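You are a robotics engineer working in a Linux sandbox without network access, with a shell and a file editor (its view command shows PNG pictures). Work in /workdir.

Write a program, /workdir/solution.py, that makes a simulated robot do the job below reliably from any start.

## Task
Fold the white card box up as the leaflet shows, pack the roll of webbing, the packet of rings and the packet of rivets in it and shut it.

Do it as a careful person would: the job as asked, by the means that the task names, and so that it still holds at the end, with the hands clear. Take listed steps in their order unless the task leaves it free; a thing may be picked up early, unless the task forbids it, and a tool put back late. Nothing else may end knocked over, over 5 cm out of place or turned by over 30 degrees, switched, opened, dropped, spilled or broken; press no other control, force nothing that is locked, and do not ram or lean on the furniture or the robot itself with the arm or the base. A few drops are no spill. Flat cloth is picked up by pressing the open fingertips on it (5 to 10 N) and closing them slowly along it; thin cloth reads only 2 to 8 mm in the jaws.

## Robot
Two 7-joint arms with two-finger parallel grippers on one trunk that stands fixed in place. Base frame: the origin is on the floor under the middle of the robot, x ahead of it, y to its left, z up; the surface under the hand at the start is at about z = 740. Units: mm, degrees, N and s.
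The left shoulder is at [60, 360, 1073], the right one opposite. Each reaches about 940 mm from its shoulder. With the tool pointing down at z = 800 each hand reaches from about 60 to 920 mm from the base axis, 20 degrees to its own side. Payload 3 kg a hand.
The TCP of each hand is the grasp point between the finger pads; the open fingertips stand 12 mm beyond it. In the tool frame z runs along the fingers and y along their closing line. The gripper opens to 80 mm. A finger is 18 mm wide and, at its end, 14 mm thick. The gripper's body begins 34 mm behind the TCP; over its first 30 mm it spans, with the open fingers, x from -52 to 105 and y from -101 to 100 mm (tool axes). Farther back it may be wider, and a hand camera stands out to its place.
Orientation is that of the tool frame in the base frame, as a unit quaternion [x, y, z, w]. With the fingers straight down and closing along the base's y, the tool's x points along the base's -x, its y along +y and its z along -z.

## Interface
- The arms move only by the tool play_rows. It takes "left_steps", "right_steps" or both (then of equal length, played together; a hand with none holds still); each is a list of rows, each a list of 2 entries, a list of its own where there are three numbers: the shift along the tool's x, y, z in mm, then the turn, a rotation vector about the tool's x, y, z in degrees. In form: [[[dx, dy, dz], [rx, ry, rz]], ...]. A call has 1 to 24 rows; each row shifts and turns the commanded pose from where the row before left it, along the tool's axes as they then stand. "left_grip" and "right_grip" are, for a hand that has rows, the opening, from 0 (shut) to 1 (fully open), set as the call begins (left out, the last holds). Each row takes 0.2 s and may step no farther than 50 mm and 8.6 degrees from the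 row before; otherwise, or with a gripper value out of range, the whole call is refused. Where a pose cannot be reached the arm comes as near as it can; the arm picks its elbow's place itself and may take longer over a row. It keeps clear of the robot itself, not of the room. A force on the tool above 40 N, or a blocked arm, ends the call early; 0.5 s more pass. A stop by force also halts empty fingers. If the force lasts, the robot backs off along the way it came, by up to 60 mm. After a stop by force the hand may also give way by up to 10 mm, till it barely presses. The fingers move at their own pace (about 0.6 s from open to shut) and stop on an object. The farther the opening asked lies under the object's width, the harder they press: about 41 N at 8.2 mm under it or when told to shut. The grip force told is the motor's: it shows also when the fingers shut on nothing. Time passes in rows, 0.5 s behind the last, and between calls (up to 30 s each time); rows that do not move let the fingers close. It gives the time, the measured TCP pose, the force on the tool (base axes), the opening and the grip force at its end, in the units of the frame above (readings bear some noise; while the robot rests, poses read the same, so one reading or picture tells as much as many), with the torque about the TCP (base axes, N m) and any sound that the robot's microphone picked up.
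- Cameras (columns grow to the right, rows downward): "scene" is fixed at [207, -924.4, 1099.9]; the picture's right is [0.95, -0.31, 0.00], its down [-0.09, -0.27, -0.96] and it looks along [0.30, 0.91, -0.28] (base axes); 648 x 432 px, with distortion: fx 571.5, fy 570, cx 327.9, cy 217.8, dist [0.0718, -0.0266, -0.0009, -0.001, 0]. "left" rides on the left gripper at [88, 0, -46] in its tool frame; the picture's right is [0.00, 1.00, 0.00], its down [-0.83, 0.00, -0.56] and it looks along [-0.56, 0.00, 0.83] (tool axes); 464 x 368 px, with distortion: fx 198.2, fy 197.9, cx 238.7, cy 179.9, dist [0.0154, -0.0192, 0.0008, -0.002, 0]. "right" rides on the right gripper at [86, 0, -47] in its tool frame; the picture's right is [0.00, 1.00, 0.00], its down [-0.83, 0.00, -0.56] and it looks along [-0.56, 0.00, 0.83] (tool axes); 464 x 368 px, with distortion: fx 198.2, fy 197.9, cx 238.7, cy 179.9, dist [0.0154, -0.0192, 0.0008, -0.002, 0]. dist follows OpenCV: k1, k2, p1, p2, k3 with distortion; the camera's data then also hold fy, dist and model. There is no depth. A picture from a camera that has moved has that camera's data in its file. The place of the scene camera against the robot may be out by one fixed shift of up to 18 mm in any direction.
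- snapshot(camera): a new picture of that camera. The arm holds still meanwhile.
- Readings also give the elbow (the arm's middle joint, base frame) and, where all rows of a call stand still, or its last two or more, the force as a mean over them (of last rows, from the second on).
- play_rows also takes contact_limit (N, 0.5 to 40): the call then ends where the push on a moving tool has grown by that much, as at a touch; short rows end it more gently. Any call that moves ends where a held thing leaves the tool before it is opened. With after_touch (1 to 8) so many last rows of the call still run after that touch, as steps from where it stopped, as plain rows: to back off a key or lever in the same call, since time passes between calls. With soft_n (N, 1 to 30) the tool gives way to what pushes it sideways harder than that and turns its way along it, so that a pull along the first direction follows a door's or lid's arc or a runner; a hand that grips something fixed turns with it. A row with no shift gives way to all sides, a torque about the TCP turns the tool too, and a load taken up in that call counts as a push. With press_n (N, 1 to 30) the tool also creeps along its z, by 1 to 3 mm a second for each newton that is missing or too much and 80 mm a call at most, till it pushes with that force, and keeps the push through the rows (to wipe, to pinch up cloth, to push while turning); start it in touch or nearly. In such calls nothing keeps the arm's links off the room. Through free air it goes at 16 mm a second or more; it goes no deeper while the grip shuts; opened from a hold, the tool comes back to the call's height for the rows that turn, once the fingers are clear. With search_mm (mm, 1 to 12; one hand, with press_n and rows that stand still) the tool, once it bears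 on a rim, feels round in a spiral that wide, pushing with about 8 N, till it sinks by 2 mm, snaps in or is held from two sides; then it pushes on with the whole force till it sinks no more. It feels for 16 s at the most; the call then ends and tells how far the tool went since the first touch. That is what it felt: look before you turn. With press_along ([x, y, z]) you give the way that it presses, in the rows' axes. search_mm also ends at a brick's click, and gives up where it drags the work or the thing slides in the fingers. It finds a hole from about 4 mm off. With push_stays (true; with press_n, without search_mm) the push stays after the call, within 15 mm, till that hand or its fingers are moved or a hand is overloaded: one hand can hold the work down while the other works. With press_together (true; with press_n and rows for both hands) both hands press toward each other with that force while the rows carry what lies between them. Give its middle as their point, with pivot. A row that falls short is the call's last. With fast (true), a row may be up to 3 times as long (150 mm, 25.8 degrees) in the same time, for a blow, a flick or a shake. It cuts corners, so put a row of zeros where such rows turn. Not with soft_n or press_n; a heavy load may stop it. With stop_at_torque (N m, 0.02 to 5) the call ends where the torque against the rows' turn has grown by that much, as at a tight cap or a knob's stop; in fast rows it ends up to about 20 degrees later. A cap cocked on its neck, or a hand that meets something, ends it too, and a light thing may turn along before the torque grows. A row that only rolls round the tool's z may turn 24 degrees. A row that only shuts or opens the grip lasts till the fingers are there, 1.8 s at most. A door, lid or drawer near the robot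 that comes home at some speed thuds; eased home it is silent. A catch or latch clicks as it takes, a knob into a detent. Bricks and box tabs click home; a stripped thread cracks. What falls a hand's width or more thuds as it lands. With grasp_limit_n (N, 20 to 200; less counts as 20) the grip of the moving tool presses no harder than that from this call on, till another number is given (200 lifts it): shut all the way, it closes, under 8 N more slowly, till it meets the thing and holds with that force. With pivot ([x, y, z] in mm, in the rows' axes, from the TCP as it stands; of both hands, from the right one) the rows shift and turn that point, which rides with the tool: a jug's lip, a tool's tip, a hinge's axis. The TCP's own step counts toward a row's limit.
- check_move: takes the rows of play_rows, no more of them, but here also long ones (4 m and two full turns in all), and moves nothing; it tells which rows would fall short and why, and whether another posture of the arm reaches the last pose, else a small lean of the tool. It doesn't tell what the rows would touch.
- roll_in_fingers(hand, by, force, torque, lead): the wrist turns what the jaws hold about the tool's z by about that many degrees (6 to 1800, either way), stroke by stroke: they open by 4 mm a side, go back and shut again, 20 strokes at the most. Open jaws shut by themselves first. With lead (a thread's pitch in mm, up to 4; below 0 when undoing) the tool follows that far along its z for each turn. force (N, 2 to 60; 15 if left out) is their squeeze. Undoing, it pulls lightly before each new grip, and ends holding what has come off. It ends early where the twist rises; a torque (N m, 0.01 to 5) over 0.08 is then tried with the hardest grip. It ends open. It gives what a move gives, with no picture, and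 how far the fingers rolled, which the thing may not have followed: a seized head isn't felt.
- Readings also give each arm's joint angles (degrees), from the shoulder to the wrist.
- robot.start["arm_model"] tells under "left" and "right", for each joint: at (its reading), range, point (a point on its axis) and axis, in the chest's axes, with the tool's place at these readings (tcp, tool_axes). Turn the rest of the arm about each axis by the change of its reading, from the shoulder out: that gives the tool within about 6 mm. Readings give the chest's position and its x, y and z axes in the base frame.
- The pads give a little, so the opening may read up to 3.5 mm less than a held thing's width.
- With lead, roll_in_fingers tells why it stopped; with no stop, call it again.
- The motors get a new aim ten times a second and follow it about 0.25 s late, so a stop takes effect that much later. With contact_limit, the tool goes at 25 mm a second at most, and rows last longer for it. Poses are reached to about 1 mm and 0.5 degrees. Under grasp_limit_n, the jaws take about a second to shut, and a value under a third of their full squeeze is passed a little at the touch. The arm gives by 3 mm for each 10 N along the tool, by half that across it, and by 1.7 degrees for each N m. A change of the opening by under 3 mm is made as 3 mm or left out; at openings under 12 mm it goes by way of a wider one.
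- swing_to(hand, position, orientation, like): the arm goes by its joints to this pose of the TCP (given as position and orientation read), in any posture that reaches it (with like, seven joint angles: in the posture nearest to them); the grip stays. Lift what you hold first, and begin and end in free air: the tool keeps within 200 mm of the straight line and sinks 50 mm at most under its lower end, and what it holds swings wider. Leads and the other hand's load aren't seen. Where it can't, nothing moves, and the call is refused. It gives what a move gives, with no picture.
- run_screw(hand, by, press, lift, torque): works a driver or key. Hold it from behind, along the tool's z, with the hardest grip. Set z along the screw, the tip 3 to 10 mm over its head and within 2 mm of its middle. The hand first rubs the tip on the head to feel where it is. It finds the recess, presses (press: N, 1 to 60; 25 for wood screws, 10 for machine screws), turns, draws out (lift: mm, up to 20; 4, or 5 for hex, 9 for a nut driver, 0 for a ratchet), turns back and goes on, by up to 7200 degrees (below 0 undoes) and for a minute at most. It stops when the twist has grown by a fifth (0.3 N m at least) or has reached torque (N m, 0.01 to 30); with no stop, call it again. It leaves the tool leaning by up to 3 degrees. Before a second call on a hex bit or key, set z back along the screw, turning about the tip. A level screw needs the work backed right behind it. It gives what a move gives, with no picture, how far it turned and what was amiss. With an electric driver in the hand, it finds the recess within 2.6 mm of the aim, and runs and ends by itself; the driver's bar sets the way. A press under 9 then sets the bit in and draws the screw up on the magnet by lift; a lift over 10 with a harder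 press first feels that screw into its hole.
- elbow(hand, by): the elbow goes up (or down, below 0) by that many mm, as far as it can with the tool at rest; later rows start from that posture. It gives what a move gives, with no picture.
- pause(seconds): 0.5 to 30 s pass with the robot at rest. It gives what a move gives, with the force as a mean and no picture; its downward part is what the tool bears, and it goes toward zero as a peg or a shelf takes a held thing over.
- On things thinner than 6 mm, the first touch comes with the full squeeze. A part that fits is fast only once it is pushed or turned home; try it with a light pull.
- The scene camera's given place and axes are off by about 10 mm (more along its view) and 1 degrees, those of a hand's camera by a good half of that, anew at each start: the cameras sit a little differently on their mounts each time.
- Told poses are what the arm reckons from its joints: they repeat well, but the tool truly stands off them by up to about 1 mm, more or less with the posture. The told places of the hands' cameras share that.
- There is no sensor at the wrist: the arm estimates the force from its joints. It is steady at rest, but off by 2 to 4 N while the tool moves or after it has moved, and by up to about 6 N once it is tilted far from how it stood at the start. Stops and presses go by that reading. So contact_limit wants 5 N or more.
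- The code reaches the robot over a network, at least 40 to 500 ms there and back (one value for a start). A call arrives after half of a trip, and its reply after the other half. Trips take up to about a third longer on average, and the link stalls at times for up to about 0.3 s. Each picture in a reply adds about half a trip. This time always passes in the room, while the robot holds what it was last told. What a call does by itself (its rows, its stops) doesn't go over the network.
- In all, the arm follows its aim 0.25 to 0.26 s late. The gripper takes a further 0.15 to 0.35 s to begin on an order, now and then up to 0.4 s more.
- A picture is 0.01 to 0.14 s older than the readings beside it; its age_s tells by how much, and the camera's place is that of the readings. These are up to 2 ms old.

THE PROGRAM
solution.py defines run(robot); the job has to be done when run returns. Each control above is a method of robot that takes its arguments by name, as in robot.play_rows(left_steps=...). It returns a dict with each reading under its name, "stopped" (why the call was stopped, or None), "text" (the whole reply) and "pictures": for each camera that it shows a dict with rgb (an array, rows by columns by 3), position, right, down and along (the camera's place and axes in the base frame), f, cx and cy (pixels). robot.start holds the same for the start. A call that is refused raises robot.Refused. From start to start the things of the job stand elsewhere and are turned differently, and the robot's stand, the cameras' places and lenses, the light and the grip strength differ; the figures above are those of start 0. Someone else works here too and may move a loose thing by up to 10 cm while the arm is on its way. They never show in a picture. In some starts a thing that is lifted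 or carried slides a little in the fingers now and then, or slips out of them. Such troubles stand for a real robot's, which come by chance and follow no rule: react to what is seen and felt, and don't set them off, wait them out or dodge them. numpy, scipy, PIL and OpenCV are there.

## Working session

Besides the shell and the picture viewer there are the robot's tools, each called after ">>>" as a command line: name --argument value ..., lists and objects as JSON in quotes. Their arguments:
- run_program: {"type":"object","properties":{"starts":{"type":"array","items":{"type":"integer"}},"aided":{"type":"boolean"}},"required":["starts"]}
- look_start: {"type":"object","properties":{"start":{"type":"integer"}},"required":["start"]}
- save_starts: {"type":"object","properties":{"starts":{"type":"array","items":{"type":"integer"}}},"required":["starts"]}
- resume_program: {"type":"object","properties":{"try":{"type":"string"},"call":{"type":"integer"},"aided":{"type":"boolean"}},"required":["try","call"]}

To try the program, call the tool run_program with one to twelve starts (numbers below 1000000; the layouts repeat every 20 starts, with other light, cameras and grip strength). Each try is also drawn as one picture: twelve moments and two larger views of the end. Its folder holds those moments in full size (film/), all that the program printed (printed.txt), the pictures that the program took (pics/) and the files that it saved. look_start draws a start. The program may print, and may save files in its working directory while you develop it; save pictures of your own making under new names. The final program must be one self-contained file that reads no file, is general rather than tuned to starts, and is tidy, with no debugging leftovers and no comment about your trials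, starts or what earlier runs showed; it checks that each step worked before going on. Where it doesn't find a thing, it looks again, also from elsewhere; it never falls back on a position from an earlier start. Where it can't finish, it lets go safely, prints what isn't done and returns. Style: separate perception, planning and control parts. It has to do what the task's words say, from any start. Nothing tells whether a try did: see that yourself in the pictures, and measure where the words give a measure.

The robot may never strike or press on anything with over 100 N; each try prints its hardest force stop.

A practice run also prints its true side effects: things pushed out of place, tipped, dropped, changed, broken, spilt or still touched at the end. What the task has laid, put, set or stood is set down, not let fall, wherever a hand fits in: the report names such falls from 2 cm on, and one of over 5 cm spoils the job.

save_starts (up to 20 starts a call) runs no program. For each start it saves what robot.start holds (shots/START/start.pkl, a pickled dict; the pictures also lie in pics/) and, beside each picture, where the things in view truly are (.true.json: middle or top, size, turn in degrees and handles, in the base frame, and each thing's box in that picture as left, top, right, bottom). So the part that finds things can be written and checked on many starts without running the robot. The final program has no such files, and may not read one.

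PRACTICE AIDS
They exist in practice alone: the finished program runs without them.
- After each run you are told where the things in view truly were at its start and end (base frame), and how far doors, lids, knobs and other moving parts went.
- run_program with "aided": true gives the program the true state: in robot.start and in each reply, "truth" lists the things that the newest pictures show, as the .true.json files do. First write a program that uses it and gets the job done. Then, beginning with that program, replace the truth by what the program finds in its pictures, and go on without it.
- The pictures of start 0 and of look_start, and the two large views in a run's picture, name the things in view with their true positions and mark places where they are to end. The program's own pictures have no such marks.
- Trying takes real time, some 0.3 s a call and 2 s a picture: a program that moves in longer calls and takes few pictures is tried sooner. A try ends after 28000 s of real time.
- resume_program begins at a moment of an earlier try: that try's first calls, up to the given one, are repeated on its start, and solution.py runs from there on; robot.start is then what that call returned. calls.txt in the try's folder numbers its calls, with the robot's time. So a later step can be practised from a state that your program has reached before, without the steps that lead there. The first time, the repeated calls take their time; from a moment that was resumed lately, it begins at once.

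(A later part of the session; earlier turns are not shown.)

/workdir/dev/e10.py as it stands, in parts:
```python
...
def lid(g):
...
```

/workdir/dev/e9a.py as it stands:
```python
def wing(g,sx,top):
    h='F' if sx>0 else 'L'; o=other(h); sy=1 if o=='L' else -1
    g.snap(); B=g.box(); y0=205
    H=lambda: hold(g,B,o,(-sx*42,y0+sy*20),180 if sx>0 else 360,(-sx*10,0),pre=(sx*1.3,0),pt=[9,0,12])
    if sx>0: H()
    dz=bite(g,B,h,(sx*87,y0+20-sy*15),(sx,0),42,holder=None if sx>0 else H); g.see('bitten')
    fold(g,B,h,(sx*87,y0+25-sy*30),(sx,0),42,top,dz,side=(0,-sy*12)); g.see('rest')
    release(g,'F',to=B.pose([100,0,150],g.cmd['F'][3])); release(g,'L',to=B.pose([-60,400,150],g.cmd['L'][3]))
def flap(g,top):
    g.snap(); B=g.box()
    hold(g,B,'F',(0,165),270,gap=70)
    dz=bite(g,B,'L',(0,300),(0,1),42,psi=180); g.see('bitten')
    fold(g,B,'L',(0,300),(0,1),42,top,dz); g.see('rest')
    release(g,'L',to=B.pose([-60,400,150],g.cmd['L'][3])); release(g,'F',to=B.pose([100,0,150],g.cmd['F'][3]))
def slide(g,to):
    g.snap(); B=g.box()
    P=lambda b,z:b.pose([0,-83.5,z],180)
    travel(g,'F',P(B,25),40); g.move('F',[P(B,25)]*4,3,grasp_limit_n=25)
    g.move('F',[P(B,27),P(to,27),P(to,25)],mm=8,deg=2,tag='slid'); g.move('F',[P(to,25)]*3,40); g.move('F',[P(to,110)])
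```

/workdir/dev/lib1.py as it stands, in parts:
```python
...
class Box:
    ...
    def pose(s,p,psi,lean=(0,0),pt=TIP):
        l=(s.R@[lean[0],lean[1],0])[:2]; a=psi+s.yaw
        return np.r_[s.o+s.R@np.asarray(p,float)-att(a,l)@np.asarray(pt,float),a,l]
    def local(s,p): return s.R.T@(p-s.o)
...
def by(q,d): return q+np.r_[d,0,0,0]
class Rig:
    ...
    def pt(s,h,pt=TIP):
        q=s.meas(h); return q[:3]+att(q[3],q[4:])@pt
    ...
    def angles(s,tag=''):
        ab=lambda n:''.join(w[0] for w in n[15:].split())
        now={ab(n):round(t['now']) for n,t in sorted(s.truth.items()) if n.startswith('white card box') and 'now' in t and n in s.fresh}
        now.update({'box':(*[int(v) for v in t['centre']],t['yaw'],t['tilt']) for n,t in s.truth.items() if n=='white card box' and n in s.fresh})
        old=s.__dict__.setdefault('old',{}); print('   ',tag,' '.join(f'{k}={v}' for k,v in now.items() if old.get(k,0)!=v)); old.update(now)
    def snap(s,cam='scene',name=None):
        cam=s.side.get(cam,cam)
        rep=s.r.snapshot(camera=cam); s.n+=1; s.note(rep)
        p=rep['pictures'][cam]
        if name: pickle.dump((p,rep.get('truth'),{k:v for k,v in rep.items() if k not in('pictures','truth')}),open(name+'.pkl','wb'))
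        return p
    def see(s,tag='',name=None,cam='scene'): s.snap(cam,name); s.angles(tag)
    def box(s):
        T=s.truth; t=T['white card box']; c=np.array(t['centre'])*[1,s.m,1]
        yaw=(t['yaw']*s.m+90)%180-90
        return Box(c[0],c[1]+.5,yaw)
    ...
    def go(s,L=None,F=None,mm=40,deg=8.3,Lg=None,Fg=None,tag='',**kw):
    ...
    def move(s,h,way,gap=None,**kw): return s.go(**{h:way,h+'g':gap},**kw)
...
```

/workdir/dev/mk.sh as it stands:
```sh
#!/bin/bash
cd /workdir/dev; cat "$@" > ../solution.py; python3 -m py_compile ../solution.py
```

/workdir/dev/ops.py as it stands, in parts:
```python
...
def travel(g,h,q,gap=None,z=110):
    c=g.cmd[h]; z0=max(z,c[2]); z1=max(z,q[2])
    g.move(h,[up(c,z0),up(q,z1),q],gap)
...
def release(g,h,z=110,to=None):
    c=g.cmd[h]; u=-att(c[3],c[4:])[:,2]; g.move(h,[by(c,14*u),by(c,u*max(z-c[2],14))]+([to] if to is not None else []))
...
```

View /workdir/view/leaf.png

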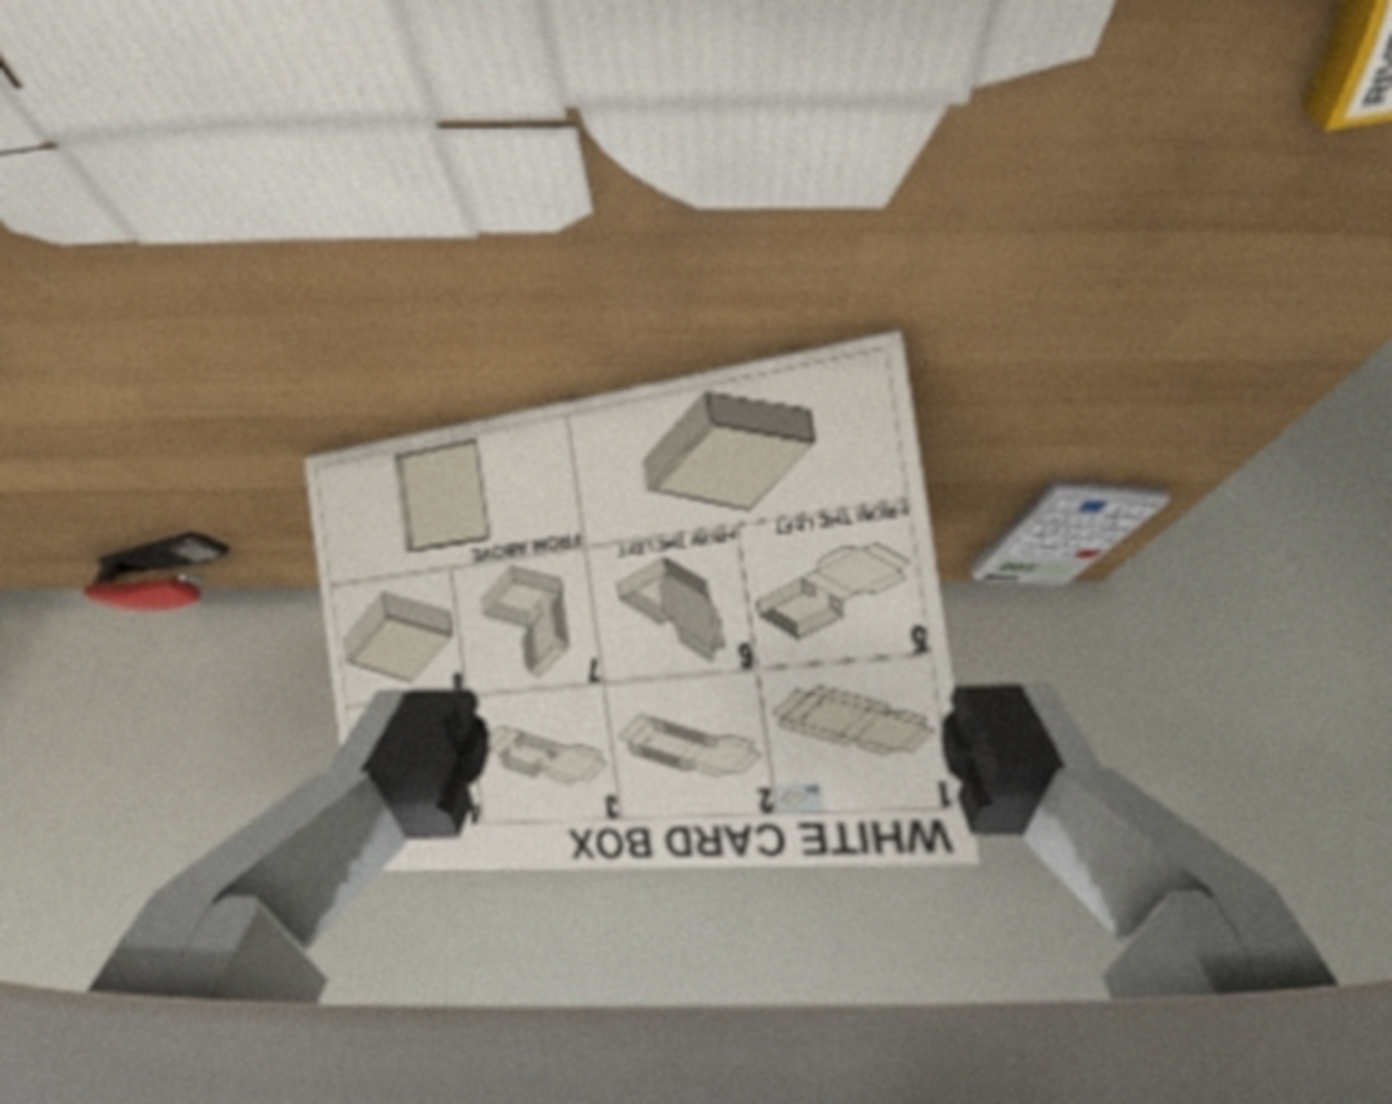

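View /workdir/runs/045_start0/film.png

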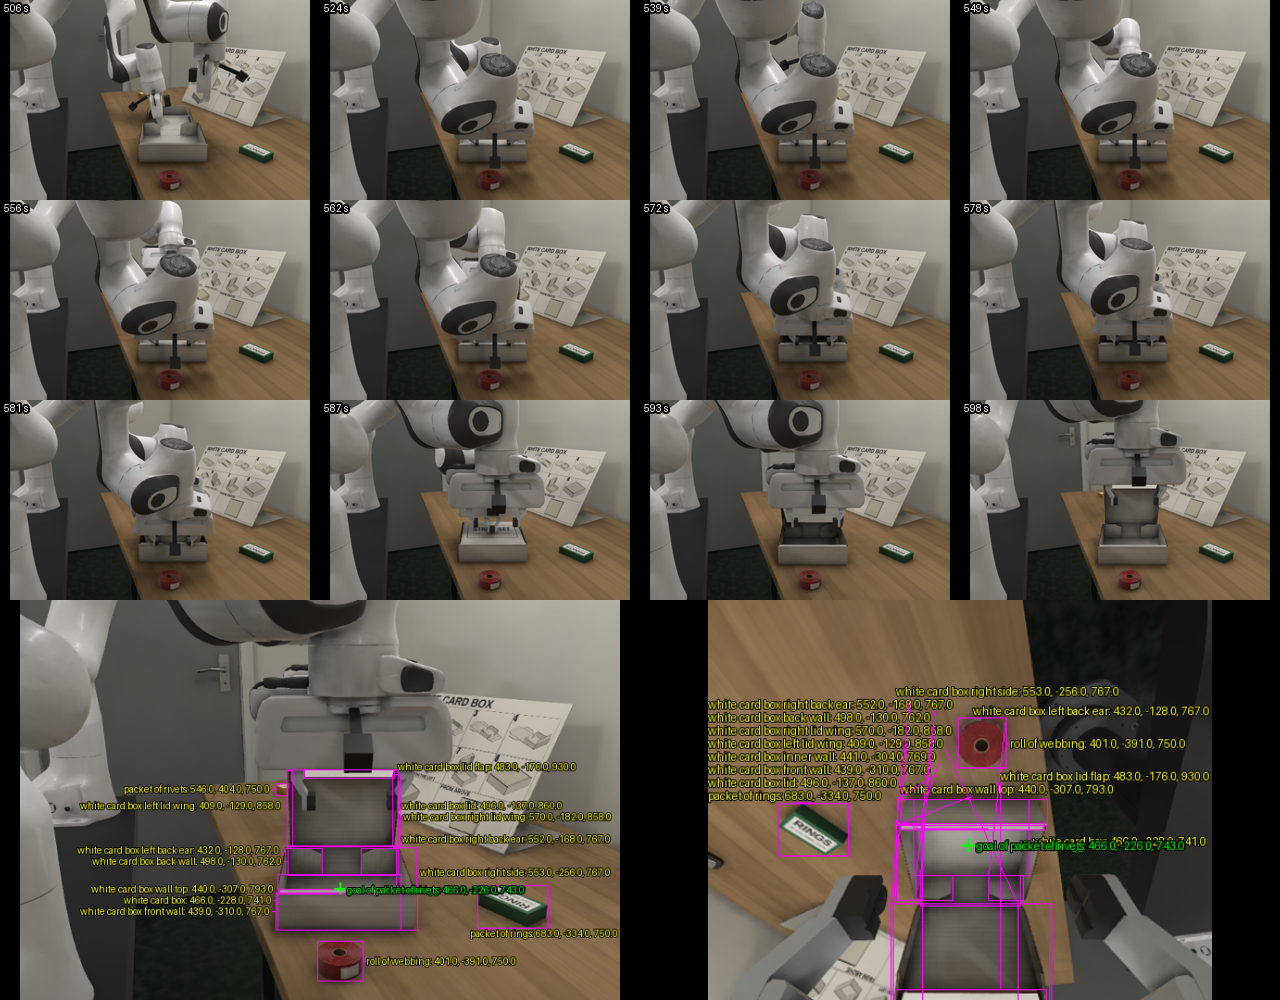

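```bash
cd /workdir; cat > dev/e11.py <<'E'
def run(robot):
    g=Rig(robot); g.snap(); B=g.box(); g.angles()
    print(B.local(g.pt('L')), g.cmd['L'], g.cmd['F'])
    P=lambda z,d=0: by(B.pose([0,-66,z],270,(0,-10),[9,0,12]),[-.27*d,-.05*d,0])
    travel(g,'F',P(65),60,z=100)
    for z in (56,53,51,49,47,45,43):
        r=g.move('F',[P(z,max(0,53-z))]*3,mm=1.5,tag=f'z{z}'); g.see(); 
        if 'click' in r['text']: print(r['text'][-300:])
    g.snap('scene','p')
    g.move('L',[by(g.cmd['L'],[0,0,70])],mm=5,tag='off'); g.see()
    g.move('F',[P(54),P(60)],mm=2,tag='off'); g.see()
    g.move('F',[P(80)],mm=4,tag='off'); g.see()
    release(g,'L',to=B.pose([0,250,200],90)); release(g,'F',to=B.pose([0,-200,200],270)); g.see('end','e')
E
sh dev/mk.sh lib1.py geo.py ops.py e11.py
```

```text
(no output)
```

>>> resume_program --try "045_start0" --call 277 --aided true

```text
start 0: the program ran to its end; ended at 590 s after 1 calls; force stops 0; side effects: set box lid is still touched; picture: runs/046_start0/film.png
truly, at the start (base frame, mm): white card box middle [493.0, -49.0, 741.0], turned 0.0 degrees; roll of webbing middle [401.0, -391.0, 750.0], turned 9.0 degrees; white card box inside top [493.0, -48.0, 743.0], turned 0.0 degrees; packet of rings middle [683.0, -334.0, 750.0], turned 109.0 degrees; packet of rivets middle [546.0, 404.0, 750.0], turned -165.0 degrees; white card box lid middle [493.0, 170.0, 741.0], turned to 0.0 degrees (shut 90.0, open 0.0); white card box back wall middle [493.0, 63.0, 741.0], turned to -0.0 degrees (shut 90.0, open 0.0); white card box right lid wing middle [600.0, 173.0, 741.0], turned to 0.0 degrees (shut 90.0, open 0.0); white card box right back ear middle [610.0, 62.0, 741.0], turned to 0.0 degrees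 (shut 90.0, open 0.0); white card box left lid wing middle [386.0, 173.0, 741.0], turned to 0.0 degrees (shut 90.0, open 0.0); white card box lid flap middle [494.0, 272.0, 741.0], turned to 0.0 degrees (shut 90.0, open 0.0); white card box left back ear middle [376.0, 63.0, 741.0], turned to 0.0 degrees (shut 90.0, open 0.0); white card box inner wall middle [492.0, -219.0, 741.0], turned to -0.0 degrees (shut 90.0, open 0.0); white card box right side middle [610.0, -50.0, 741.0], turned to 0.0 degrees (shut 90.0, open 0.0); white card box wall top middle [492.0, -191.0, 741.0], turned to -0.0 degrees (shut 90.0, open 0.0); white card box front wall middle [493.0, -162.0, 741.0], turned to -0.0 degrees (shut 90.0, open 0.0)
truly, at the end (base frame, mm): white card box middle [470.0, -215.0, 741.0], turned -18.0 degrees; roll of webbing middle [401.0, -391.0, 750.0], turned 9.0 degrees; packet of rings middle [683.0, -334.0, 750.0], turned 109.0 degrees; white card box lid middle [471.0, -211.0, 790.0], turned to 91.4 degrees (shut 90.0, open 0.0); white card box lid flap middle [448.0, -285.0, 766.0], turned to 96.6 degrees (shut 90.0, open 0.0); white card box wall top middle [445.0, -295.0, 793.0], turned to 77.3 degrees (shut 90.0, open 0.0); white card box right lid wing middle [551.0, -239.0, 770.0], turned to 96.4 degrees (shut 90.0, open 0.0); white card box front wall middle [444.0, -298.0, 767.0], turned to 89.6 degrees (shut 90.0, open 0.0); white card box left lid wing middle [390.0, -188.0, 770.0], turned to 96.4 degrees (shut 90.0, open 0.0); white card box back wall middle [496.0, -133.0, 767.0], turned to 90.5 degrees (shut 90.0, open 0.0); white card box right side middle [557.0, -243.0, 767.0], turned to 89.4 degrees (shut 90.0, open 0.0); white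 card box left side middle [382.0, -187.0, 767.0], turned to 89.4 degrees (shut 90.0, open 0.0); white card box right back ear middle [555.0, -155.0, 767.0], turned to 90.0 degrees (shut 90.0, open 0.0); white card box left back ear middle [435.0, -117.0, 767.0], turned to 90.0 degrees (shut 90.0, open 0.0)
truly, parts that move: white card box lid turns from 90 (shut) to 0 (open) degrees: 0 at the start, -0.3 to 91.4 on the way, 91.4 at the end; white card box back wall turns from 90 (shut) to 0 (open) degrees: -0 at the start, -1.3 to 90.5 on the way, 90.5 at the end; white card box right lid wing turns from 90 (shut) to 0 (open) degrees: 0 at the start, 0 to 96.5 on the way, 96.4 at the end; white card box right back ear turns from 90 (shut) to 0 (open) degrees: 0 at the start, 0 to 90.1 on the way, 90 at the end; white card box left lid wing turns from 90 (shut) to 0 (open) degrees: 0 at the start, 0 to 96.5 on the way, 96.4 at the end; white card box lid flap turns from 90 (shut) to 0 (open) degrees: 0 at the start, 0 to 116.1 on the way, 96.6 at the end; white card box left back ear turns from 90 (shut) to 0 (open) degrees: 0 at the start, 0 to 90.1 on the way, 90 at the end; white card box inner wall turns from 90 (shut) to 0 (open) degrees: -0 at the start, -0 to 101.7 on the way, 101.7 at the end
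     bw=90 fw=90 iw=102 llw=96 ls=89 l=91 lf=97 rbe=90 rlw=96 rs=89 wt=77 box=(470, -215, 741, -18.0, 0)
[ 0.4 -5.7 53. ] [ 469.3 -218.    64.8   72.1    3.4    9.6] [ 408.1 -404.5  162.   252.    -0.3    0.4]
HANDS TOO CLOSE -8.370756578153003 None
```

```bash
cd /workdir; cat > dev/e11.py <<'E'
def run(robot):
    g=Rig(robot); g.snap(); B=g.box(); g.angles()
    p=B.local(g.pt('L',[9,0,12])); print(p)
    g.move('L',[B.pose(p,90,(0,a),[9,0,12]) for a in (12,14,16,18,20)]); g.see()
    P=lambda z,d=0: by(B.pose([0,-66,z],270,(0,-22),[9,0,12]),[-.27*d,-.05*d,0])
    travel(g,'F',P(65),60,z=100)
    for z in (56,53,51,49,47,45,43):
        r=g.move('F',[P(z,max(0,53-z))]*3,mm=1.5,tag=f'z{z}'); g.see(); 
        if 'click' in r['text']: print(r['text'][-300:])
    g.snap('scene','p')
    g.move('L',[by(g.cmd['L'],[0,30,70])],mm=5,tag='off'); g.see()
    g.move('F',[P(54),P(60)],mm=2,tag='off'); g.see()
    g.move('F',[P(80)],mm=4,tag='off'); g.see()
    release(g,'L',to=B.pose([0,250,200],90)); release(g,'F',to=B.pose([0,-200,200],270)); g.see('end','e')
E
sh dev/mk.sh lib1.py geo.py ops.py e11.py
```

```text
(no output)
```

>>> resume_program --try "045_start0" --call 277 --aided true

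```text
start 0: the program crashed; ended at 590 s after 1 calls; force stops 0; side effects: set box lid is still touched; picture: runs/047_start0/film.png
truly, at the start (base frame, mm): white card box middle [493.0, -49.0, 741.0], turned 0.0 degrees; roll of webbing middle [401.0, -391.0, 750.0], turned 9.0 degrees; white card box inside top [493.0, -48.0, 743.0], turned 0.0 degrees; packet of rings middle [683.0, -334.0, 750.0], turned 109.0 degrees; packet of rivets middle [546.0, 404.0, 750.0], turned -165.0 degrees; white card box lid middle [493.0, 170.0, 741.0], turned to 0.0 degrees (shut 90.0, open 0.0); white card box back wall middle [493.0, 63.0, 741.0], turned to -0.0 degrees (shut 90.0, open 0.0); white card box right lid wing middle [600.0, 173.0, 741.0], turned to 0.0 degrees (shut 90.0, open 0.0); white card box right back ear middle [610.0, 62.0, 741.0], turned to 0.0 degrees (shut 90.0, open 0.0); white card box left lid wing middle [386.0, 173.0, 741.0], turned to 0.0 degrees (shut 90.0, open 0.0); white card box lid flap middle [494.0, 272.0, 741.0], turned to 0.0 degrees (shut 90.0, open 0.0); white card box left back ear middle [376.0, 63.0, 741.0], turned to 0.0 degrees (shut 90.0, open 0.0); white card box inner wall middle [492.0, -219.0, 741.0], turned to -0.0 degrees (shut 90.0, open 0.0); white card box right side middle [610.0, -50.0, 741.0], turned to 0.0 degrees (shut 90.0, open 0.0); white card box wall top middle [492.0, -191.0, 741.0], turned to -0.0 degrees (shut 90.0, open 0.0); white card box front wall middle [493.0, -162.0, 741.0], turned to -0.0 degrees (shut 90.0, open 0.0)
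truly, at the end (base frame, mm): roll of webbing middle [401.0, -391.0, 750.0], turned 9.0 degrees; packet of rings middle [683.0, -334.0, 750.0], turned 109.0 degrees; white card box lid middle [471.0, -211.0, 790.0], turned to 91.4 degrees (shut 90.0, open 0.0); white card box wall top middle [445.0, -295.0, 793.0], turned to 77.3 degrees (shut 90.0, open 0.0); white card box inner wall middle [446.0, -291.0, 769.0], turned to 101.7 degrees (shut 90.0, open 0.0); white card box right lid wing middle [551.0, -239.0, 770.0], turned to 96.4 degrees (shut 90.0, open 0.0); white card box front wall middle [444.0, -298.0, 767.0], turned to 89.6 degrees (shut 90.0, open 0.0); white card box left lid wing middle [390.0, -188.0, 770.0], turned to 96.4 degrees (shut 90.0, open 0.0); white card box back wall middle [496.0, -133.0, 767.0], turned to 90.5 degrees (shut 90.0, open 0.0); white card box right side middle [557.0, -243.0, 767.0], turned to 89.4 degrees (shut 90.0, open 0.0); white card box left side middle [382.0, -187.0, 767.0], turned to 89.4 degrees (shut 90.0, open 0.0); suitcase wheel middle [550.0, -645.0, 746.0], turned -90.0 degrees; suitcase wheel middle [645.0, -645.0, 746.0], turned -90.0 degrees
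truly, parts that move: white card box lid turns from 90 (shut) to 0 (open) degrees: 0 at the start, 0 to 91.4 on the way, 91.4 at the end; white card box back wall turns from 90 (shut) to 0 (open) degrees: -0 at the start, -0 to 90.5 on the way, 90.5 at the end; white card box right lid wing turns from 90 (shut) to 0 (open) degrees: 0 at the start, 0 to 96.4 on the way, 96.4 at the end; white card box right back ear turns from 90 (shut) to 0 (open) degrees: 0 at the start, 0 to 0 on the way, 0 at the end; white card box left lid wing turns from 90 (shut) to 0 (open) degrees: 0 at the start, 0 to 96.4 on the way, 96.4 at the end; white card box lid flap turns from 90 (shut) to 0 (open) degrees: 0 at the start, 0 to 0 on the way, 0 at the end; white card box left back ear turns from 90 (shut) to 0 (open) degrees: 0 at the start, 0 to 0 on the way, 0 at the end; white card box inner wall turns from 90 (shut) to 0 (open) degrees: -0 at the start, -0 to 101.7 on the way, 101.7 at the end
Traceback (most recent call last):
  File "solution.py", line 230, in run
    g=Rig(robot); g.snap(); B=g.box(); g.angles()
                              ~~~~~^^
  File "solution.py", line 61, in box
    T=s.truth; t=T['white card box']; c=np.array(t['centre'])*[1,s.m,1]
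                 ~^^^^^^^^^^^^^^^^^^
KeyError: 'white card box'
```

```bash
cd /workdir; sed -i 's/g.snap(); B=g.box(); g.angles()/B=Box(470,-214.5,-18)/' dev/e11.py; sh dev/mk.sh lib1.py geo.py ops.py e11.py
```

```text
(no output)
```

>>> resume_program --try "045_start0" --call 277 --aided true

```text
start 0: the program ran to its end; ended at 628 s after 27 calls; force stops 0; side effects: none; picture: runs/048_start0/film.png
truly, at the start (base frame, mm): white card box middle [493.0, -49.0, 741.0], turned 0.0 degrees; roll of webbing middle [401.0, -391.0, 750.0], turned 9.0 degrees; white card box inside top [493.0, -48.0, 743.0], turned 0.0 degrees; packet of rings middle [683.0, -334.0, 750.0], turned 109.0 degrees; packet of rivets middle [546.0, 404.0, 750.0], turned -165.0 degrees; white card box lid middle [493.0, 170.0, 741.0], turned to 0.0 degrees (shut 90.0, open 0.0); white card box back wall middle [493.0, 63.0, 741.0], turned to -0.0 degrees (shut 90.0, open 0.0); white card box right lid wing middle [600.0, 173.0, 741.0], turned to 0.0 degrees (shut 90.0, open 0.0); white card box right back ear middle [610.0, 62.0, 741.0], turned to 0.0 degrees (shut 90.0, open 0.0); white card box left lid wing middle [386.0, 173.0, 741.0], turned to 0.0 degrees (shut 90.0, open 0.0); white card box lid flap middle [494.0, 272.0, 741.0], turned to 0.0 degrees (shut 90.0, open 0.0); white card box left back ear middle [376.0, 63.0, 741.0], turned to 0.0 degrees (shut 90.0, open 0.0); white card box inner wall middle [492.0, -219.0, 741.0], turned to -0.0 degrees (shut 90.0, open 0.0); white card box right side middle [610.0, -50.0, 741.0], turned to 0.0 degrees (shut 90.0, open 0.0); white card box wall top middle [492.0, -191.0, 741.0], turned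 to -0.0 degrees (shut 90.0, open 0.0); white card box front wall middle [493.0, -162.0, 741.0], turned to -0.0 degrees (shut 90.0, open 0.0)
truly, at the end (base frame, mm): white card box middle [472.0, -211.0, 741.0], turned -18.0 degrees; roll of webbing middle [401.0, -391.0, 750.0], turned 9.0 degrees; white card box inside top [472.0, -209.0, 743.0], turned -18.0 degrees; packet of rings middle [683.0, -334.0, 750.0], turned 109.0 degrees; packet of rivets middle [546.0, 404.0, 750.0], turned -165.0 degrees; white card box lid middle [501.0, -120.0, 859.0], turned to 56.3 degrees (shut 90.0, open 0.0); white card box lid flap middle [488.0, -160.0, 929.0], turned to 96.6 degrees (shut 90.0, open 0.0); white card box wall top middle [447.0, -290.0, 793.0], turned to 77.3 degrees (shut 90.0, open 0.0); white card box left lid wing middle [414.0, -113.0, 857.0], turned to 96.3 degrees (shut 90.0, open 0.0); white card box right lid wing middle [576.0, -164.0, 857.0], turned to 96.3 degrees (shut 90.0, open 0.0); white card box front wall middle [446.0, -294.0, 767.0], turned to 89.6 degrees (shut 90.0, open 0.0); white card box inner wall middle [448.0, -287.0, 769.0], turned to 101.7 degrees (shut 90.0, open 0.0); white card box back wall middle [503.0, -113.0, 761.0], turned to 50.4 degrees (shut 90.0, open 0.0); white card box left back ear middle [437.0, -112.0, 767.0], turned to 88.4 degrees (shut 90.0, open 0.0); white card box right back ear middle [558.0, -150.0, 767.0], turned to 88.2 degrees (shut 90.0, open 0.0); white card box left side middle [385.0, -183.0, 767.0], turned to 89.6 degrees (shut 90.0, open 0.0)
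truly, parts that move: white card box lid turns from 90 (shut) to 0 (open) degrees: 0 at the start, 0 to 93.6 on the way, 56.3 at the end; white card box back wall turns from 90 (shut) to 0 (open) degrees: -0 at the start, -0 to 90.5 on the way, 50.4 at the end; white card box right lid wing turns from 90 (shut) to 0 (open) degrees: 0 at the start, 0 to 96.4 on the way, 96.3 at the end; white card box right back ear turns from 90 (shut) to 0 (open) degrees: 0 at the start, 0 to 88.2 on the way, 88.2 at the end; white card box left lid wing turns from 90 (shut) to 0 (open) degrees: 0 at the start, 0 to 96.4 on the way, 96.3 at the end; white card box lid flap turns from 90 (shut) to 0 (open) degrees: 0 at the start, 0 to 96.7 on the way, 96.6 at the end; white card box left back ear turns from 90 (shut) to 0 (open) degrees: 0 at the start, 0 to 88.4 on the way, 88.4 at the end; white card box inner wall turns from 90 (shut) to 0 (open) degrees: -0 at the start, -0 to 101.7 on the way, 101.7 at the end
[ 0.3  3.2 51.4]
     bw=90 fw=90 iw=102 llw=96 ls=89 l=92 rlw=96 rs=89 wt=77
[4] z56 t=597 L: d[-0.1  0.1 -0.8] F[ 1.7  0.6 -0.4] g0.0 F: d[-0.2 -0.8  0.7] F[-1.8 -2.4  2.2] g60.8  
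     bw=89 ls=90 l=93 rs=90
[6] z53 t=599 L: d[ 0.2  0.4 -1.2] F[ 2.3  1.9 -1.4] g0.0 F: d[ 0.2 -1.   1. ] F[-2.9 -2.9  3.7] g60.8  
     
[8] z51 t=601 L: d[ 0.1  0.6 -1.2] F[ 2.   2.9 -1. ] g0.0 F: d[ 0.3 -0.9  1.2] F[-1.8 -4.6  4.6] g60.8  
     
[10] z49 t=604 L: d[ 0.1  0.7 -1.2] F[ 1.9  3.4 -1.3] g0.0 F: d[-0.  -1.   1.5] F[-2.5 -4.5  4. ] g60.8  
     l=94
[12] z47 t=606 L: d[0.3 0.3 0.1] F[1.8 2.7 0. ] g0.0 F: d[ 0.1 -1.   0.4] F[-2.6 -4.4  1.5] g60.8  
     
[14] z45 t=608 L: d[0.2 0.2 0.2] F[ 1.8  2.3 -0.3] g0.0 F: d[ 0.6 -1.   2.2] F[-3.3 -3.1  6.5] g60.6  
     
[16] z43 t=611 L: d[ 0.  -0.1  0.3] F[2.  1.  0.6] g0.0 F: d[ 1.  -1.3  3.9] F[-2.2 -3.3 13.9] g60.6  
     bw=90 l=93
[19] off t=616 L: d[-1.1 -0.1 -0.5] F[ 1.1 -0.4 -0.2] g0.0 F: d[ 1.1 -1.   3.9] F[-0.7 -1.6 12.5] g60.6  
     
[21] off t=619 L: d[-0.8 -0.2 -0.5] F[ 1.  -1.1  0.1] g0.0 F: d[ 0.6 -0.9  0.4] F[-0.9 -0.2  0.2] g60.8  
     bw=88 l=90 lf=97
[23] off t=622 L: d[-0.8 -0.3 -0.5] F[ 1.  -1.1  0.1] g0.0 F: d[ 0.2 -0.7 -0.4] F[-1.3  0.1 -0.3] g60.8  
     bw=87 l=84
    end bw=50 lbe=88 l=56 rbe=88 box=(472, -211, 741, -18.0, 0)
```

```bash
cd /workdir
python3 - <<'E'
s=open('dev/e10.py').read()
s=s[:s.index("    g.move('L',[by(g.cmd['L'],[0,0,70])],mm=5,tag='off')")]
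s+='''    print('MARK shut',g.n)
    p=B.local(g.pt('L',[9,0,12])); print(p)
    g.move('L',[B.pose(p+[0,0,1],90,(0,a),[9,0,12]) for a in (12,14,16,18,20)]); g.see()
    P=lambda z,d=0: by(B.pose([0,-66,z],270,(0,-22),[9,0,12]),[-.27*d,-.05*d,0])
    travel(g,'F',P(65),60,z=100)
    for z in (54,51,48,45):
        r=g.move('F',[P(z,max(0,50-z))]*3,mm=1.5,tag=f'z{z}'); g.see(); 
    g.move('L',[by(g.cmd['L'],[0,30,70])],mm=5,tag='off'); g.see()
    g.move('F',[P(54),P(60)],mm=2,tag='off'); g.see()
    g.move('F',[P(80)],mm=4,tag='off'); g.see()
    release(g,'L',to=B.pose([0,250,200],90)); release(g,'F',to=B.pose([0,-200,200],270)); g.see('end','e')
def run(robot):
    g=Rig(robot); g.snap(); B=g.box(); g.quiet=True
    g.go(L=[B.pose([-60,400,150],180)],F=[B.pose([100,0,150],270)])
    slide(g,Box(480,-215,-15)); g.see(); print('MARK slid',g.n)
    flap(g,150); print('MARK flap',g.n); wing(g,1,166); wing(g,-1,166); g.see('done','w'); print('MARK',g.n)
    g.quiet=False; lid(g)
'''
open('dev/e12.py','w').write(s)
E
sh dev/mk.sh lib1.py geo.py ops.py e9a.py e12.py
```

```text
(no output)
```

>>> resume_program --try "038_start0" --call 139 --aided true

```text
start 0: the program ran to its end; ended at 567 s after 141 calls; force stops 1, the hardest at 40 N; side effects: none; picture: runs/049_start0/film.png
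truly, at the start (base frame, mm): white card box middle [493.0, -49.0, 741.0], turned 0.0 degrees; roll of webbing middle [401.0, -391.0, 750.0], turned 9.0 degrees; white card box inside top [493.0, -48.0, 743.0], turned 0.0 degrees; packet of rings middle [683.0, -334.0, 750.0], turned 109.0 degrees; packet of rivets middle [546.0, 404.0, 750.0], turned -165.0 degrees; white card box lid middle [493.0, 170.0, 741.0], turned to 0.0 degrees (shut 90.0, open 0.0); white card box back wall middle [493.0, 63.0, 741.0], turned to -0.0 degrees (shut 90.0, open 0.0); white card box right lid wing middle [600.0, 173.0, 741.0], turned to 0.0 degrees (shut 90.0, open 0.0); white card box right back ear middle [610.0, 62.0, 741.0], turned to 0.0 degrees (shut 90.0, open 0.0); white card box left lid wing middle [386.0, 173.0, 741.0], turned to 0.0 degrees (shut 90.0, open 0.0); white card box lid flap middle [494.0, 272.0, 741.0], turned to 0.0 degrees (shut 90.0, open 0.0); white card box left back ear middle [376.0, 63.0, 741.0], turned to 0.0 degrees (shut 90.0, open 0.0); white card box inner wall middle [492.0, -219.0, 741.0], turned to -0.0 degrees (shut 90.0, open 0.0); white card box right side middle [610.0, -50.0, 741.0], turned to 0.0 degrees (shut 90.0, open 0.0); white card box wall top middle [492.0, -191.0, 741.0], turned to -0.0 degrees (shut 90.0, open 0.0); white card box front wall middle [493.0, -162.0, 741.0], turned to -0.0 degrees (shut 90.0, open 0.0)
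truly, at the end (base frame, mm): white card box middle [473.0, -215.0, 741.0], turned -17.0 degrees; roll of webbing middle [401.0, -391.0, 750.0], turned 9.0 degrees; packet of rings middle [683.0, -334.0, 750.0], turned 109.0 degrees; packet of rivets middle [546.0, 404.0, 750.0], turned -165.0 degrees; white card box wall top middle [448.0, -295.0, 793.0], turned to 77.4 degrees (shut 90.0, open 0.0); white card box front wall middle [447.0, -298.0, 767.0], turned to 89.6 degrees (shut 90.0, open 0.0); white card box inner wall middle [449.0, -292.0, 769.0], turned to 101.6 degrees (shut 90.0, open 0.0); white card box lid flap middle [451.0, -287.0, 765.0], turned to 85.1 degrees (shut 90.0, open 0.0); white card box right front ear middle [508.0, -313.0, 767.0], turned to 89.6 degrees (shut 90.0, open 0.0); white card box back wall middle [499.0, -132.0, 767.0], turned to 87.7 degrees (shut 90.0, open 0.0); white card box left back ear middle [437.0, -117.0, 767.0], turned to 89.5 degrees (shut 90.0, open 0.0); white card box right back ear middle [558.0, -154.0, 767.0], turned to 89.5 degrees (shut 90.0, open 0.0); white card box lid middle [475.0, -209.0, 789.0], turned to 94.6 degrees (shut 90.0, open 0.0); white card box left side middle [385.0, -188.0, 767.0], turned to 89.7 degrees (shut 90.0, open 0.0); white card box left lid wing middle [391.0, -185.0, 769.0], turned to 89.3 degrees (shut 90.0, open 0.0); white card box right side middle [560.0, -242.0, 767.0], turned to 89.7 degrees (shut 90.0, open 0.0)
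truly, parts that move: white card box lid turns from 90 (shut) to 0 (open) degrees: 0 at the start, 0 to 94.7 on the way, 94.6 at the end; white card box back wall turns from 90 (shut) to 0 (open) degrees: -0 at the start, -0.3 to 90.5 on the way, 87.7 at the end; white card box right lid wing turns from 90 (shut) to 0 (open) degrees: 0 at the start, 0 to 159.3 on the way, 88.7 at the end; white card box right back ear turns from 90 (shut) to 0 (open) degrees: 0 at the start, 0 to 89.5 on the way, 89.5 at the end; white card box left lid wing turns from 90 (shut) to 0 (open) degrees: 0 at the start, -0.1 to 161.4 on the way, 89.3 at the end; white card box lid flap turns from 90 (shut) to 0 (open) degrees: 0 at the start, 0 to 146.5 on the way, 85.1 at the end; white card box left back ear turns from 90 (shut) to 0 (open) degrees: 0 at the start, 0 to 90.1 on the way, 89.5 at the end; white card box inner wall turns from 90 (shut) to 0 (open) degrees: -0 at the start, -0 to 101.6 on the way, 101.6 at the end
4, 741, -17.0, 0)
    (72, 38) bw=79 lbe=89 l=28 box=(471, -214, 742, -17.0, 0)
    (88, 38) bw=90 lbe=90 l=35 box=(471, -214, 741, -17.0, 0)
    (91, 50) l=51 box=(471, -214, 742, -17.0, 1)
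[104] roll t=517 L: d[-1.3  1.6 -0.4] F[0.9 2.7 1.2] g0.0 F: d[0.4 0.  4.4] F[-2.4 -4.5 10.4] g75.6  
[105]  t=519 L: d[1.2 4.2 3.7] F[2.4 1.6 2.4] g0.0 F: d[ 0.6 -2.2  4.6] F[-3.2 -4.3  2.1] g75.6 STOP stopped in row 4 (right hand): the force on the tool passed its limit at 40 N (the readings are from after the stop); the commanded pose is now the me 
    (91, 62) l=60 lf=95 box=(472, -214, 741, -17.0, 0)
[107] shut t=521 L: d[0.2 0.4 0.3] F[0.6 3.5 3.4] g0.0 F: d[0.3 0.4 0.2] F[-3.3 -1.3  3.4] g75.4  
    (88, 70) l=67 lf=87 box=(472, -215, 741, -17.0, 0)
[109] shut t=523 L: d[ 0.1 -0.4  0.2] F[0.6 1.  2.8] g0.0 F: d[0.1 0.2 0.2] F[-3.7 -2.1  3.2] g75.6  
    (88, 74) l=71 lf=96
[111] shut t=525 L: d[-0.4 -0.1 -1.3] F[0.4 0.  1. ] g0.0 F: d[0.2 0.7 0.2] F[-3.7 -1.   3.5] g75.6  
    (88, 77) l=75 lf=97
[113] shut t=527 L: d[ 0.1 -0.2 -0.2] F[ 0.5 -0.4  2.6] g0.0 F: d[0.1 0.6 0.2] F[-3.9 -0.6  3.8] g75.6  
    (88, 80) l=78
[116] shut t=530 L: d[-0.1 -0.3  0.1] F[ 0.5 -0.6  2.8] g0.0 F: d[0.1 1.8 0.1] F[-2.7  0.1  0.2] g75.6  
    (89, 85) l=84 lf=95 box=(472, -217, 741, -17.0, 0)
[118] shut t=532 L: d[0.3 0.1 0.1] F[1.6 0.7 2.8] g0.0 F: d[0.2 1.9 0.1] F[-2.5  0.1  0.3] g75.6  
    (90, 90) iw=102 l=90 lf=91
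[120] shut t=534 L: d[ 0.2 -0.2  0.5] F[ 0.9 -0.1  1.9] g0.0 F: d[0.1 1.9 0.1] F[-2.7  0.3  0.4] g75.6  
    (90, 92) l=92 lf=89
MARK shut 121
[ 0.3  3.8 51.4]
     bw=88 ls=90 l=94 lf=86 rs=90
[125] z54 t=543 L: d[ 0.7  0.7 -1.8] F[ 1.8  2.9 -0.7] g0.0 F: d[-0.   0.   0.5] F[-4.6 -4.7  6.5] g60.4  
     l=95 lf=85 box=(473, -216, 741, -17.0, 0)
[127] z51 t=546 L: d[ 0.8  0.7 -1.8] F[ 2.   2.7 -1.2] g0.0 F: d[ 0.3 -0.7  0.9] F[-5.1 -5.6  7.8] g60.4  
     
[129] z48 t=548 L: d[ 0.5  0.7 -1.7] F[2.9 4.2 0.3] g0.0 F: d[-0.2 -0.6 -0.2] F[-3.3 -6.   4.9] g60.2  
     
[131] z45 t=551 L: d[ 0.3  0.7 -1.7] F[ 3.2  3.5 -0.1] g0.0 F: d[ 0.5 -0.4  2.5] F[-3.3 -5.8 14.2] g60.2  
     
[133] off t=555 L: d[ 0.3 -0.7 -2. ] F[ 0.9 -1.  -0.3] g0.0 F: d[ 0.6 -0.1  2.4] F[-2.  -3.7 13.4] g60.2  
     llw=89
[135] off t=558 L: d[ 0.5 -0.9 -2.1] F[ 0.7 -0.9  0. ] g0.0 F: d[-0.4  0.6 -0.6] F[-2.3  1.3 -0.5] g60.4  
     wt=77 box=(473, -215, 741, -17.0, 0)
[137] off t=561 L: d[ 0.4 -0.9 -2.1] F[ 1.  -1.1  0.9] g0.0 F: d[-0.4  0.3 -1.5] F[-2.4  0.3  0.5] g60.4  
     
    end rbe=90
```

```bash
cd /workdir; cat runs/049_start0/printed.txt | head -45 | cut -c1-220; grep -c click runs/049_start0/printed.txt
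```

```text
     fw=90 iw=100 lbe=88 lfe=90 ls=89 rbe=88 rfe=90 rs=89 wt=78 box=(480, -215, 741, -15.0, 0)
MARK slid 9
[np.float64(0.2)] 0.9
bite dz -0.15 z0 0.60 dr 0.1 f [ 4.3 10.1  0.2] left [1.7 5.5 3.5]
    bitten lf=22 box=(479, -216, 741, -15.0, 0)
    peak iw=101 lf=146 box=(479, -216, 742, -15.0, 0)
    rest lf=81 box=(479, -216, 741, -15.0, 0)
MARK flap 29
[np.float64(1.8), np.float64(1.9), np.float64(0.9)] -0.29999999999999993
bite dz 0.45 z0 2.78 dr -0.9 f [11.  -3.3 -1.5] left [ 4.3 -2.8  4.8]
    bitten rbe=87 rlw=23 box=(475, -216, 742, -15.0, 0)
    peak rlw=159
    rest rlw=89
[np.float64(1.5), np.float64(0.7)] 0.30000000000000004
bite dz -0.12 z0 0.70 dr -1.7 f [-10.2   4.4   5.3] left [-5.1  3.5  0.2]
    bitten llw=18 box=(474, -217, 742, -16.0, 0)
    peak llw=161 box=(472, -215, 742, -17.0, 0)
    rest llw=90
    done box=(471, -215, 742, -17.0, 0)
MARK 73
[76] hold t=464 L: d[0.2 0.3 0.2] F[ 0.4 -0.6  0.9] g0.0 F: d[1.2 0.6 5. ] F[-1.8 -2.1 13.1] g75.6  
[79] grip t=472 L: d[-0.   0.4  0.3] F[0.8 0.  1.6] g2.8 F: d[1.1 0.5 4.8] F[-2.1 -2.5 14.4] g75.6  
     lf=98
[81] arc t=478 L: d[-1.   0.9  0.9] F[1.6 4.2 0.9] g2.8 F: d[0.8 0.4 4.5] F[-2.1 -0.2 13.5] g75.6  
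     l=20 lf=84 box=(471, -214, 741, -17.0, 0)
    rest l=5 lf=82 box=(471, -215, 741, -17.0, 0)
     l=6 lf=93
    (32, 12) l=10 lf=82
    (40, 22) l=14 box=(471, -214, 742, -17.0, 0)
    (50, 32) lfe=91 l=16 rfe=91 box=(471, -214, 742, -17.0, 1)
    (55, 38) bw=66 lfe=90 l=23 rfe=90 box=(471, -214, 741, -17.0, 0)
    (72, 38) bw=79 lbe=89 l=28 box=(471, -214, 742, -17.0, 0)
    (88, 38) bw=90 lbe=90 l=35 box=(471, -214, 741, -17.0, 0)
    (91, 50) l=51 box=(471, -214, 742, -17.0, 1)
[104] roll t=517 L: d[-1.3  1.6 -0.4] F[0.9 2.7 1.2] g0.0 F: d[0.4 0.  4.4] F[-2.4 -4.5 10.4] g75.6  
[105]  t=519 L: d[1.2 4.2 3.7] F[2.4 1.6 2.4] g0.0 F: d[ 0.6 -2.2  4.6] F[-3.2 -4.3  2.1] g75.6 STOP stopped in row 4 (right hand): the force on the tool passed its limit at 40 N (the readings are from after the stop); t
    (91, 62) l=60 lf=95 box=(472, -214, 741, -17.0, 0)
[107] shut t=521 L: d[0.2 0.4 0.3] F[0.6 3.5 3.4] g0.0 F: d[0.3 0.4 0.2] F[-3.3 -1.3  3.4] g75.4  
    (88, 70) l=67 lf=87 box=(472, -215, 741, -17.0, 0)
[109] shut t=523 L: d[ 0.1 -0.4  0.2] F[0.6 1.  2.8] g0.0 F: d[0.1 0.2 0.2] F[-3.7 -2.1  3.2] g75.6  
    (88, 74) l=71 lf=96
[111] shut t=525 L: d[-0.4 -0.1 -1.3] F[0.4 0.  1. ] g0.0 F: d[0.2 0.7 0.2] F[-3.7 -1.   3.5] g75.6  
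    (88, 77) l=75 lf=97
[113] shut t=527 L: d[ 0.1 -0.2 -0.2] F[ 0.5 -0.4  2.6] g0.0 F: d[0.1 0.6 0.2] F[-3.9 -0.6  3.8] g75.6  
    (88, 80) l=78
0
```

View /workdir/runs/049_start0/film.png

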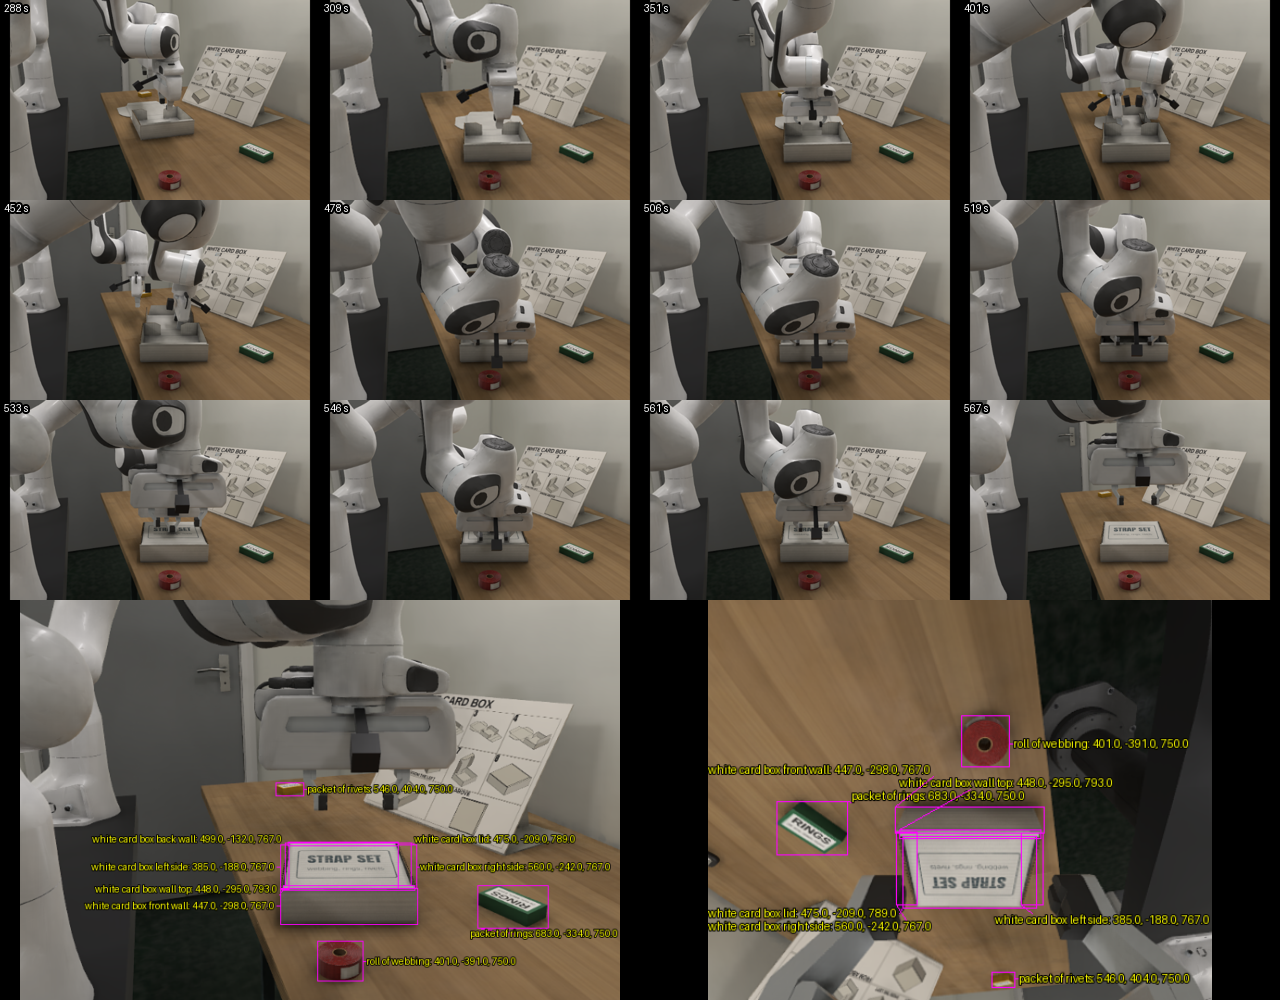

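```bash
cd /workdir
cat > dev/e13.py <<'E'
def run(robot):
    g=Rig(robot); B=Box(472,-217,-17); g.see()
    g.move('L',[by(g.cmd['L'],[0,0,10])],mm=2,tag='off'); g.see()
    g.move('L',[by(g.cmd['L'],[0,0,60])],mm=5,tag='off'); g.see()
    for k in range(4): robot.pause(seconds=30); g.see()
E
sh dev/mk.sh lib1.py geo.py ops.py e13.py; sed -n 255,262p runs/049_start0/calls.txt
```

```text
255 530.4 s play_rows
256 530.8 s snapshot
257 532.3 s play_rows
258 532.7 s snapshot
259 533.9 s play_rows
260 534.3 s snapshot
261 537.2 s play_rows
262 537.6 s snapshot
```

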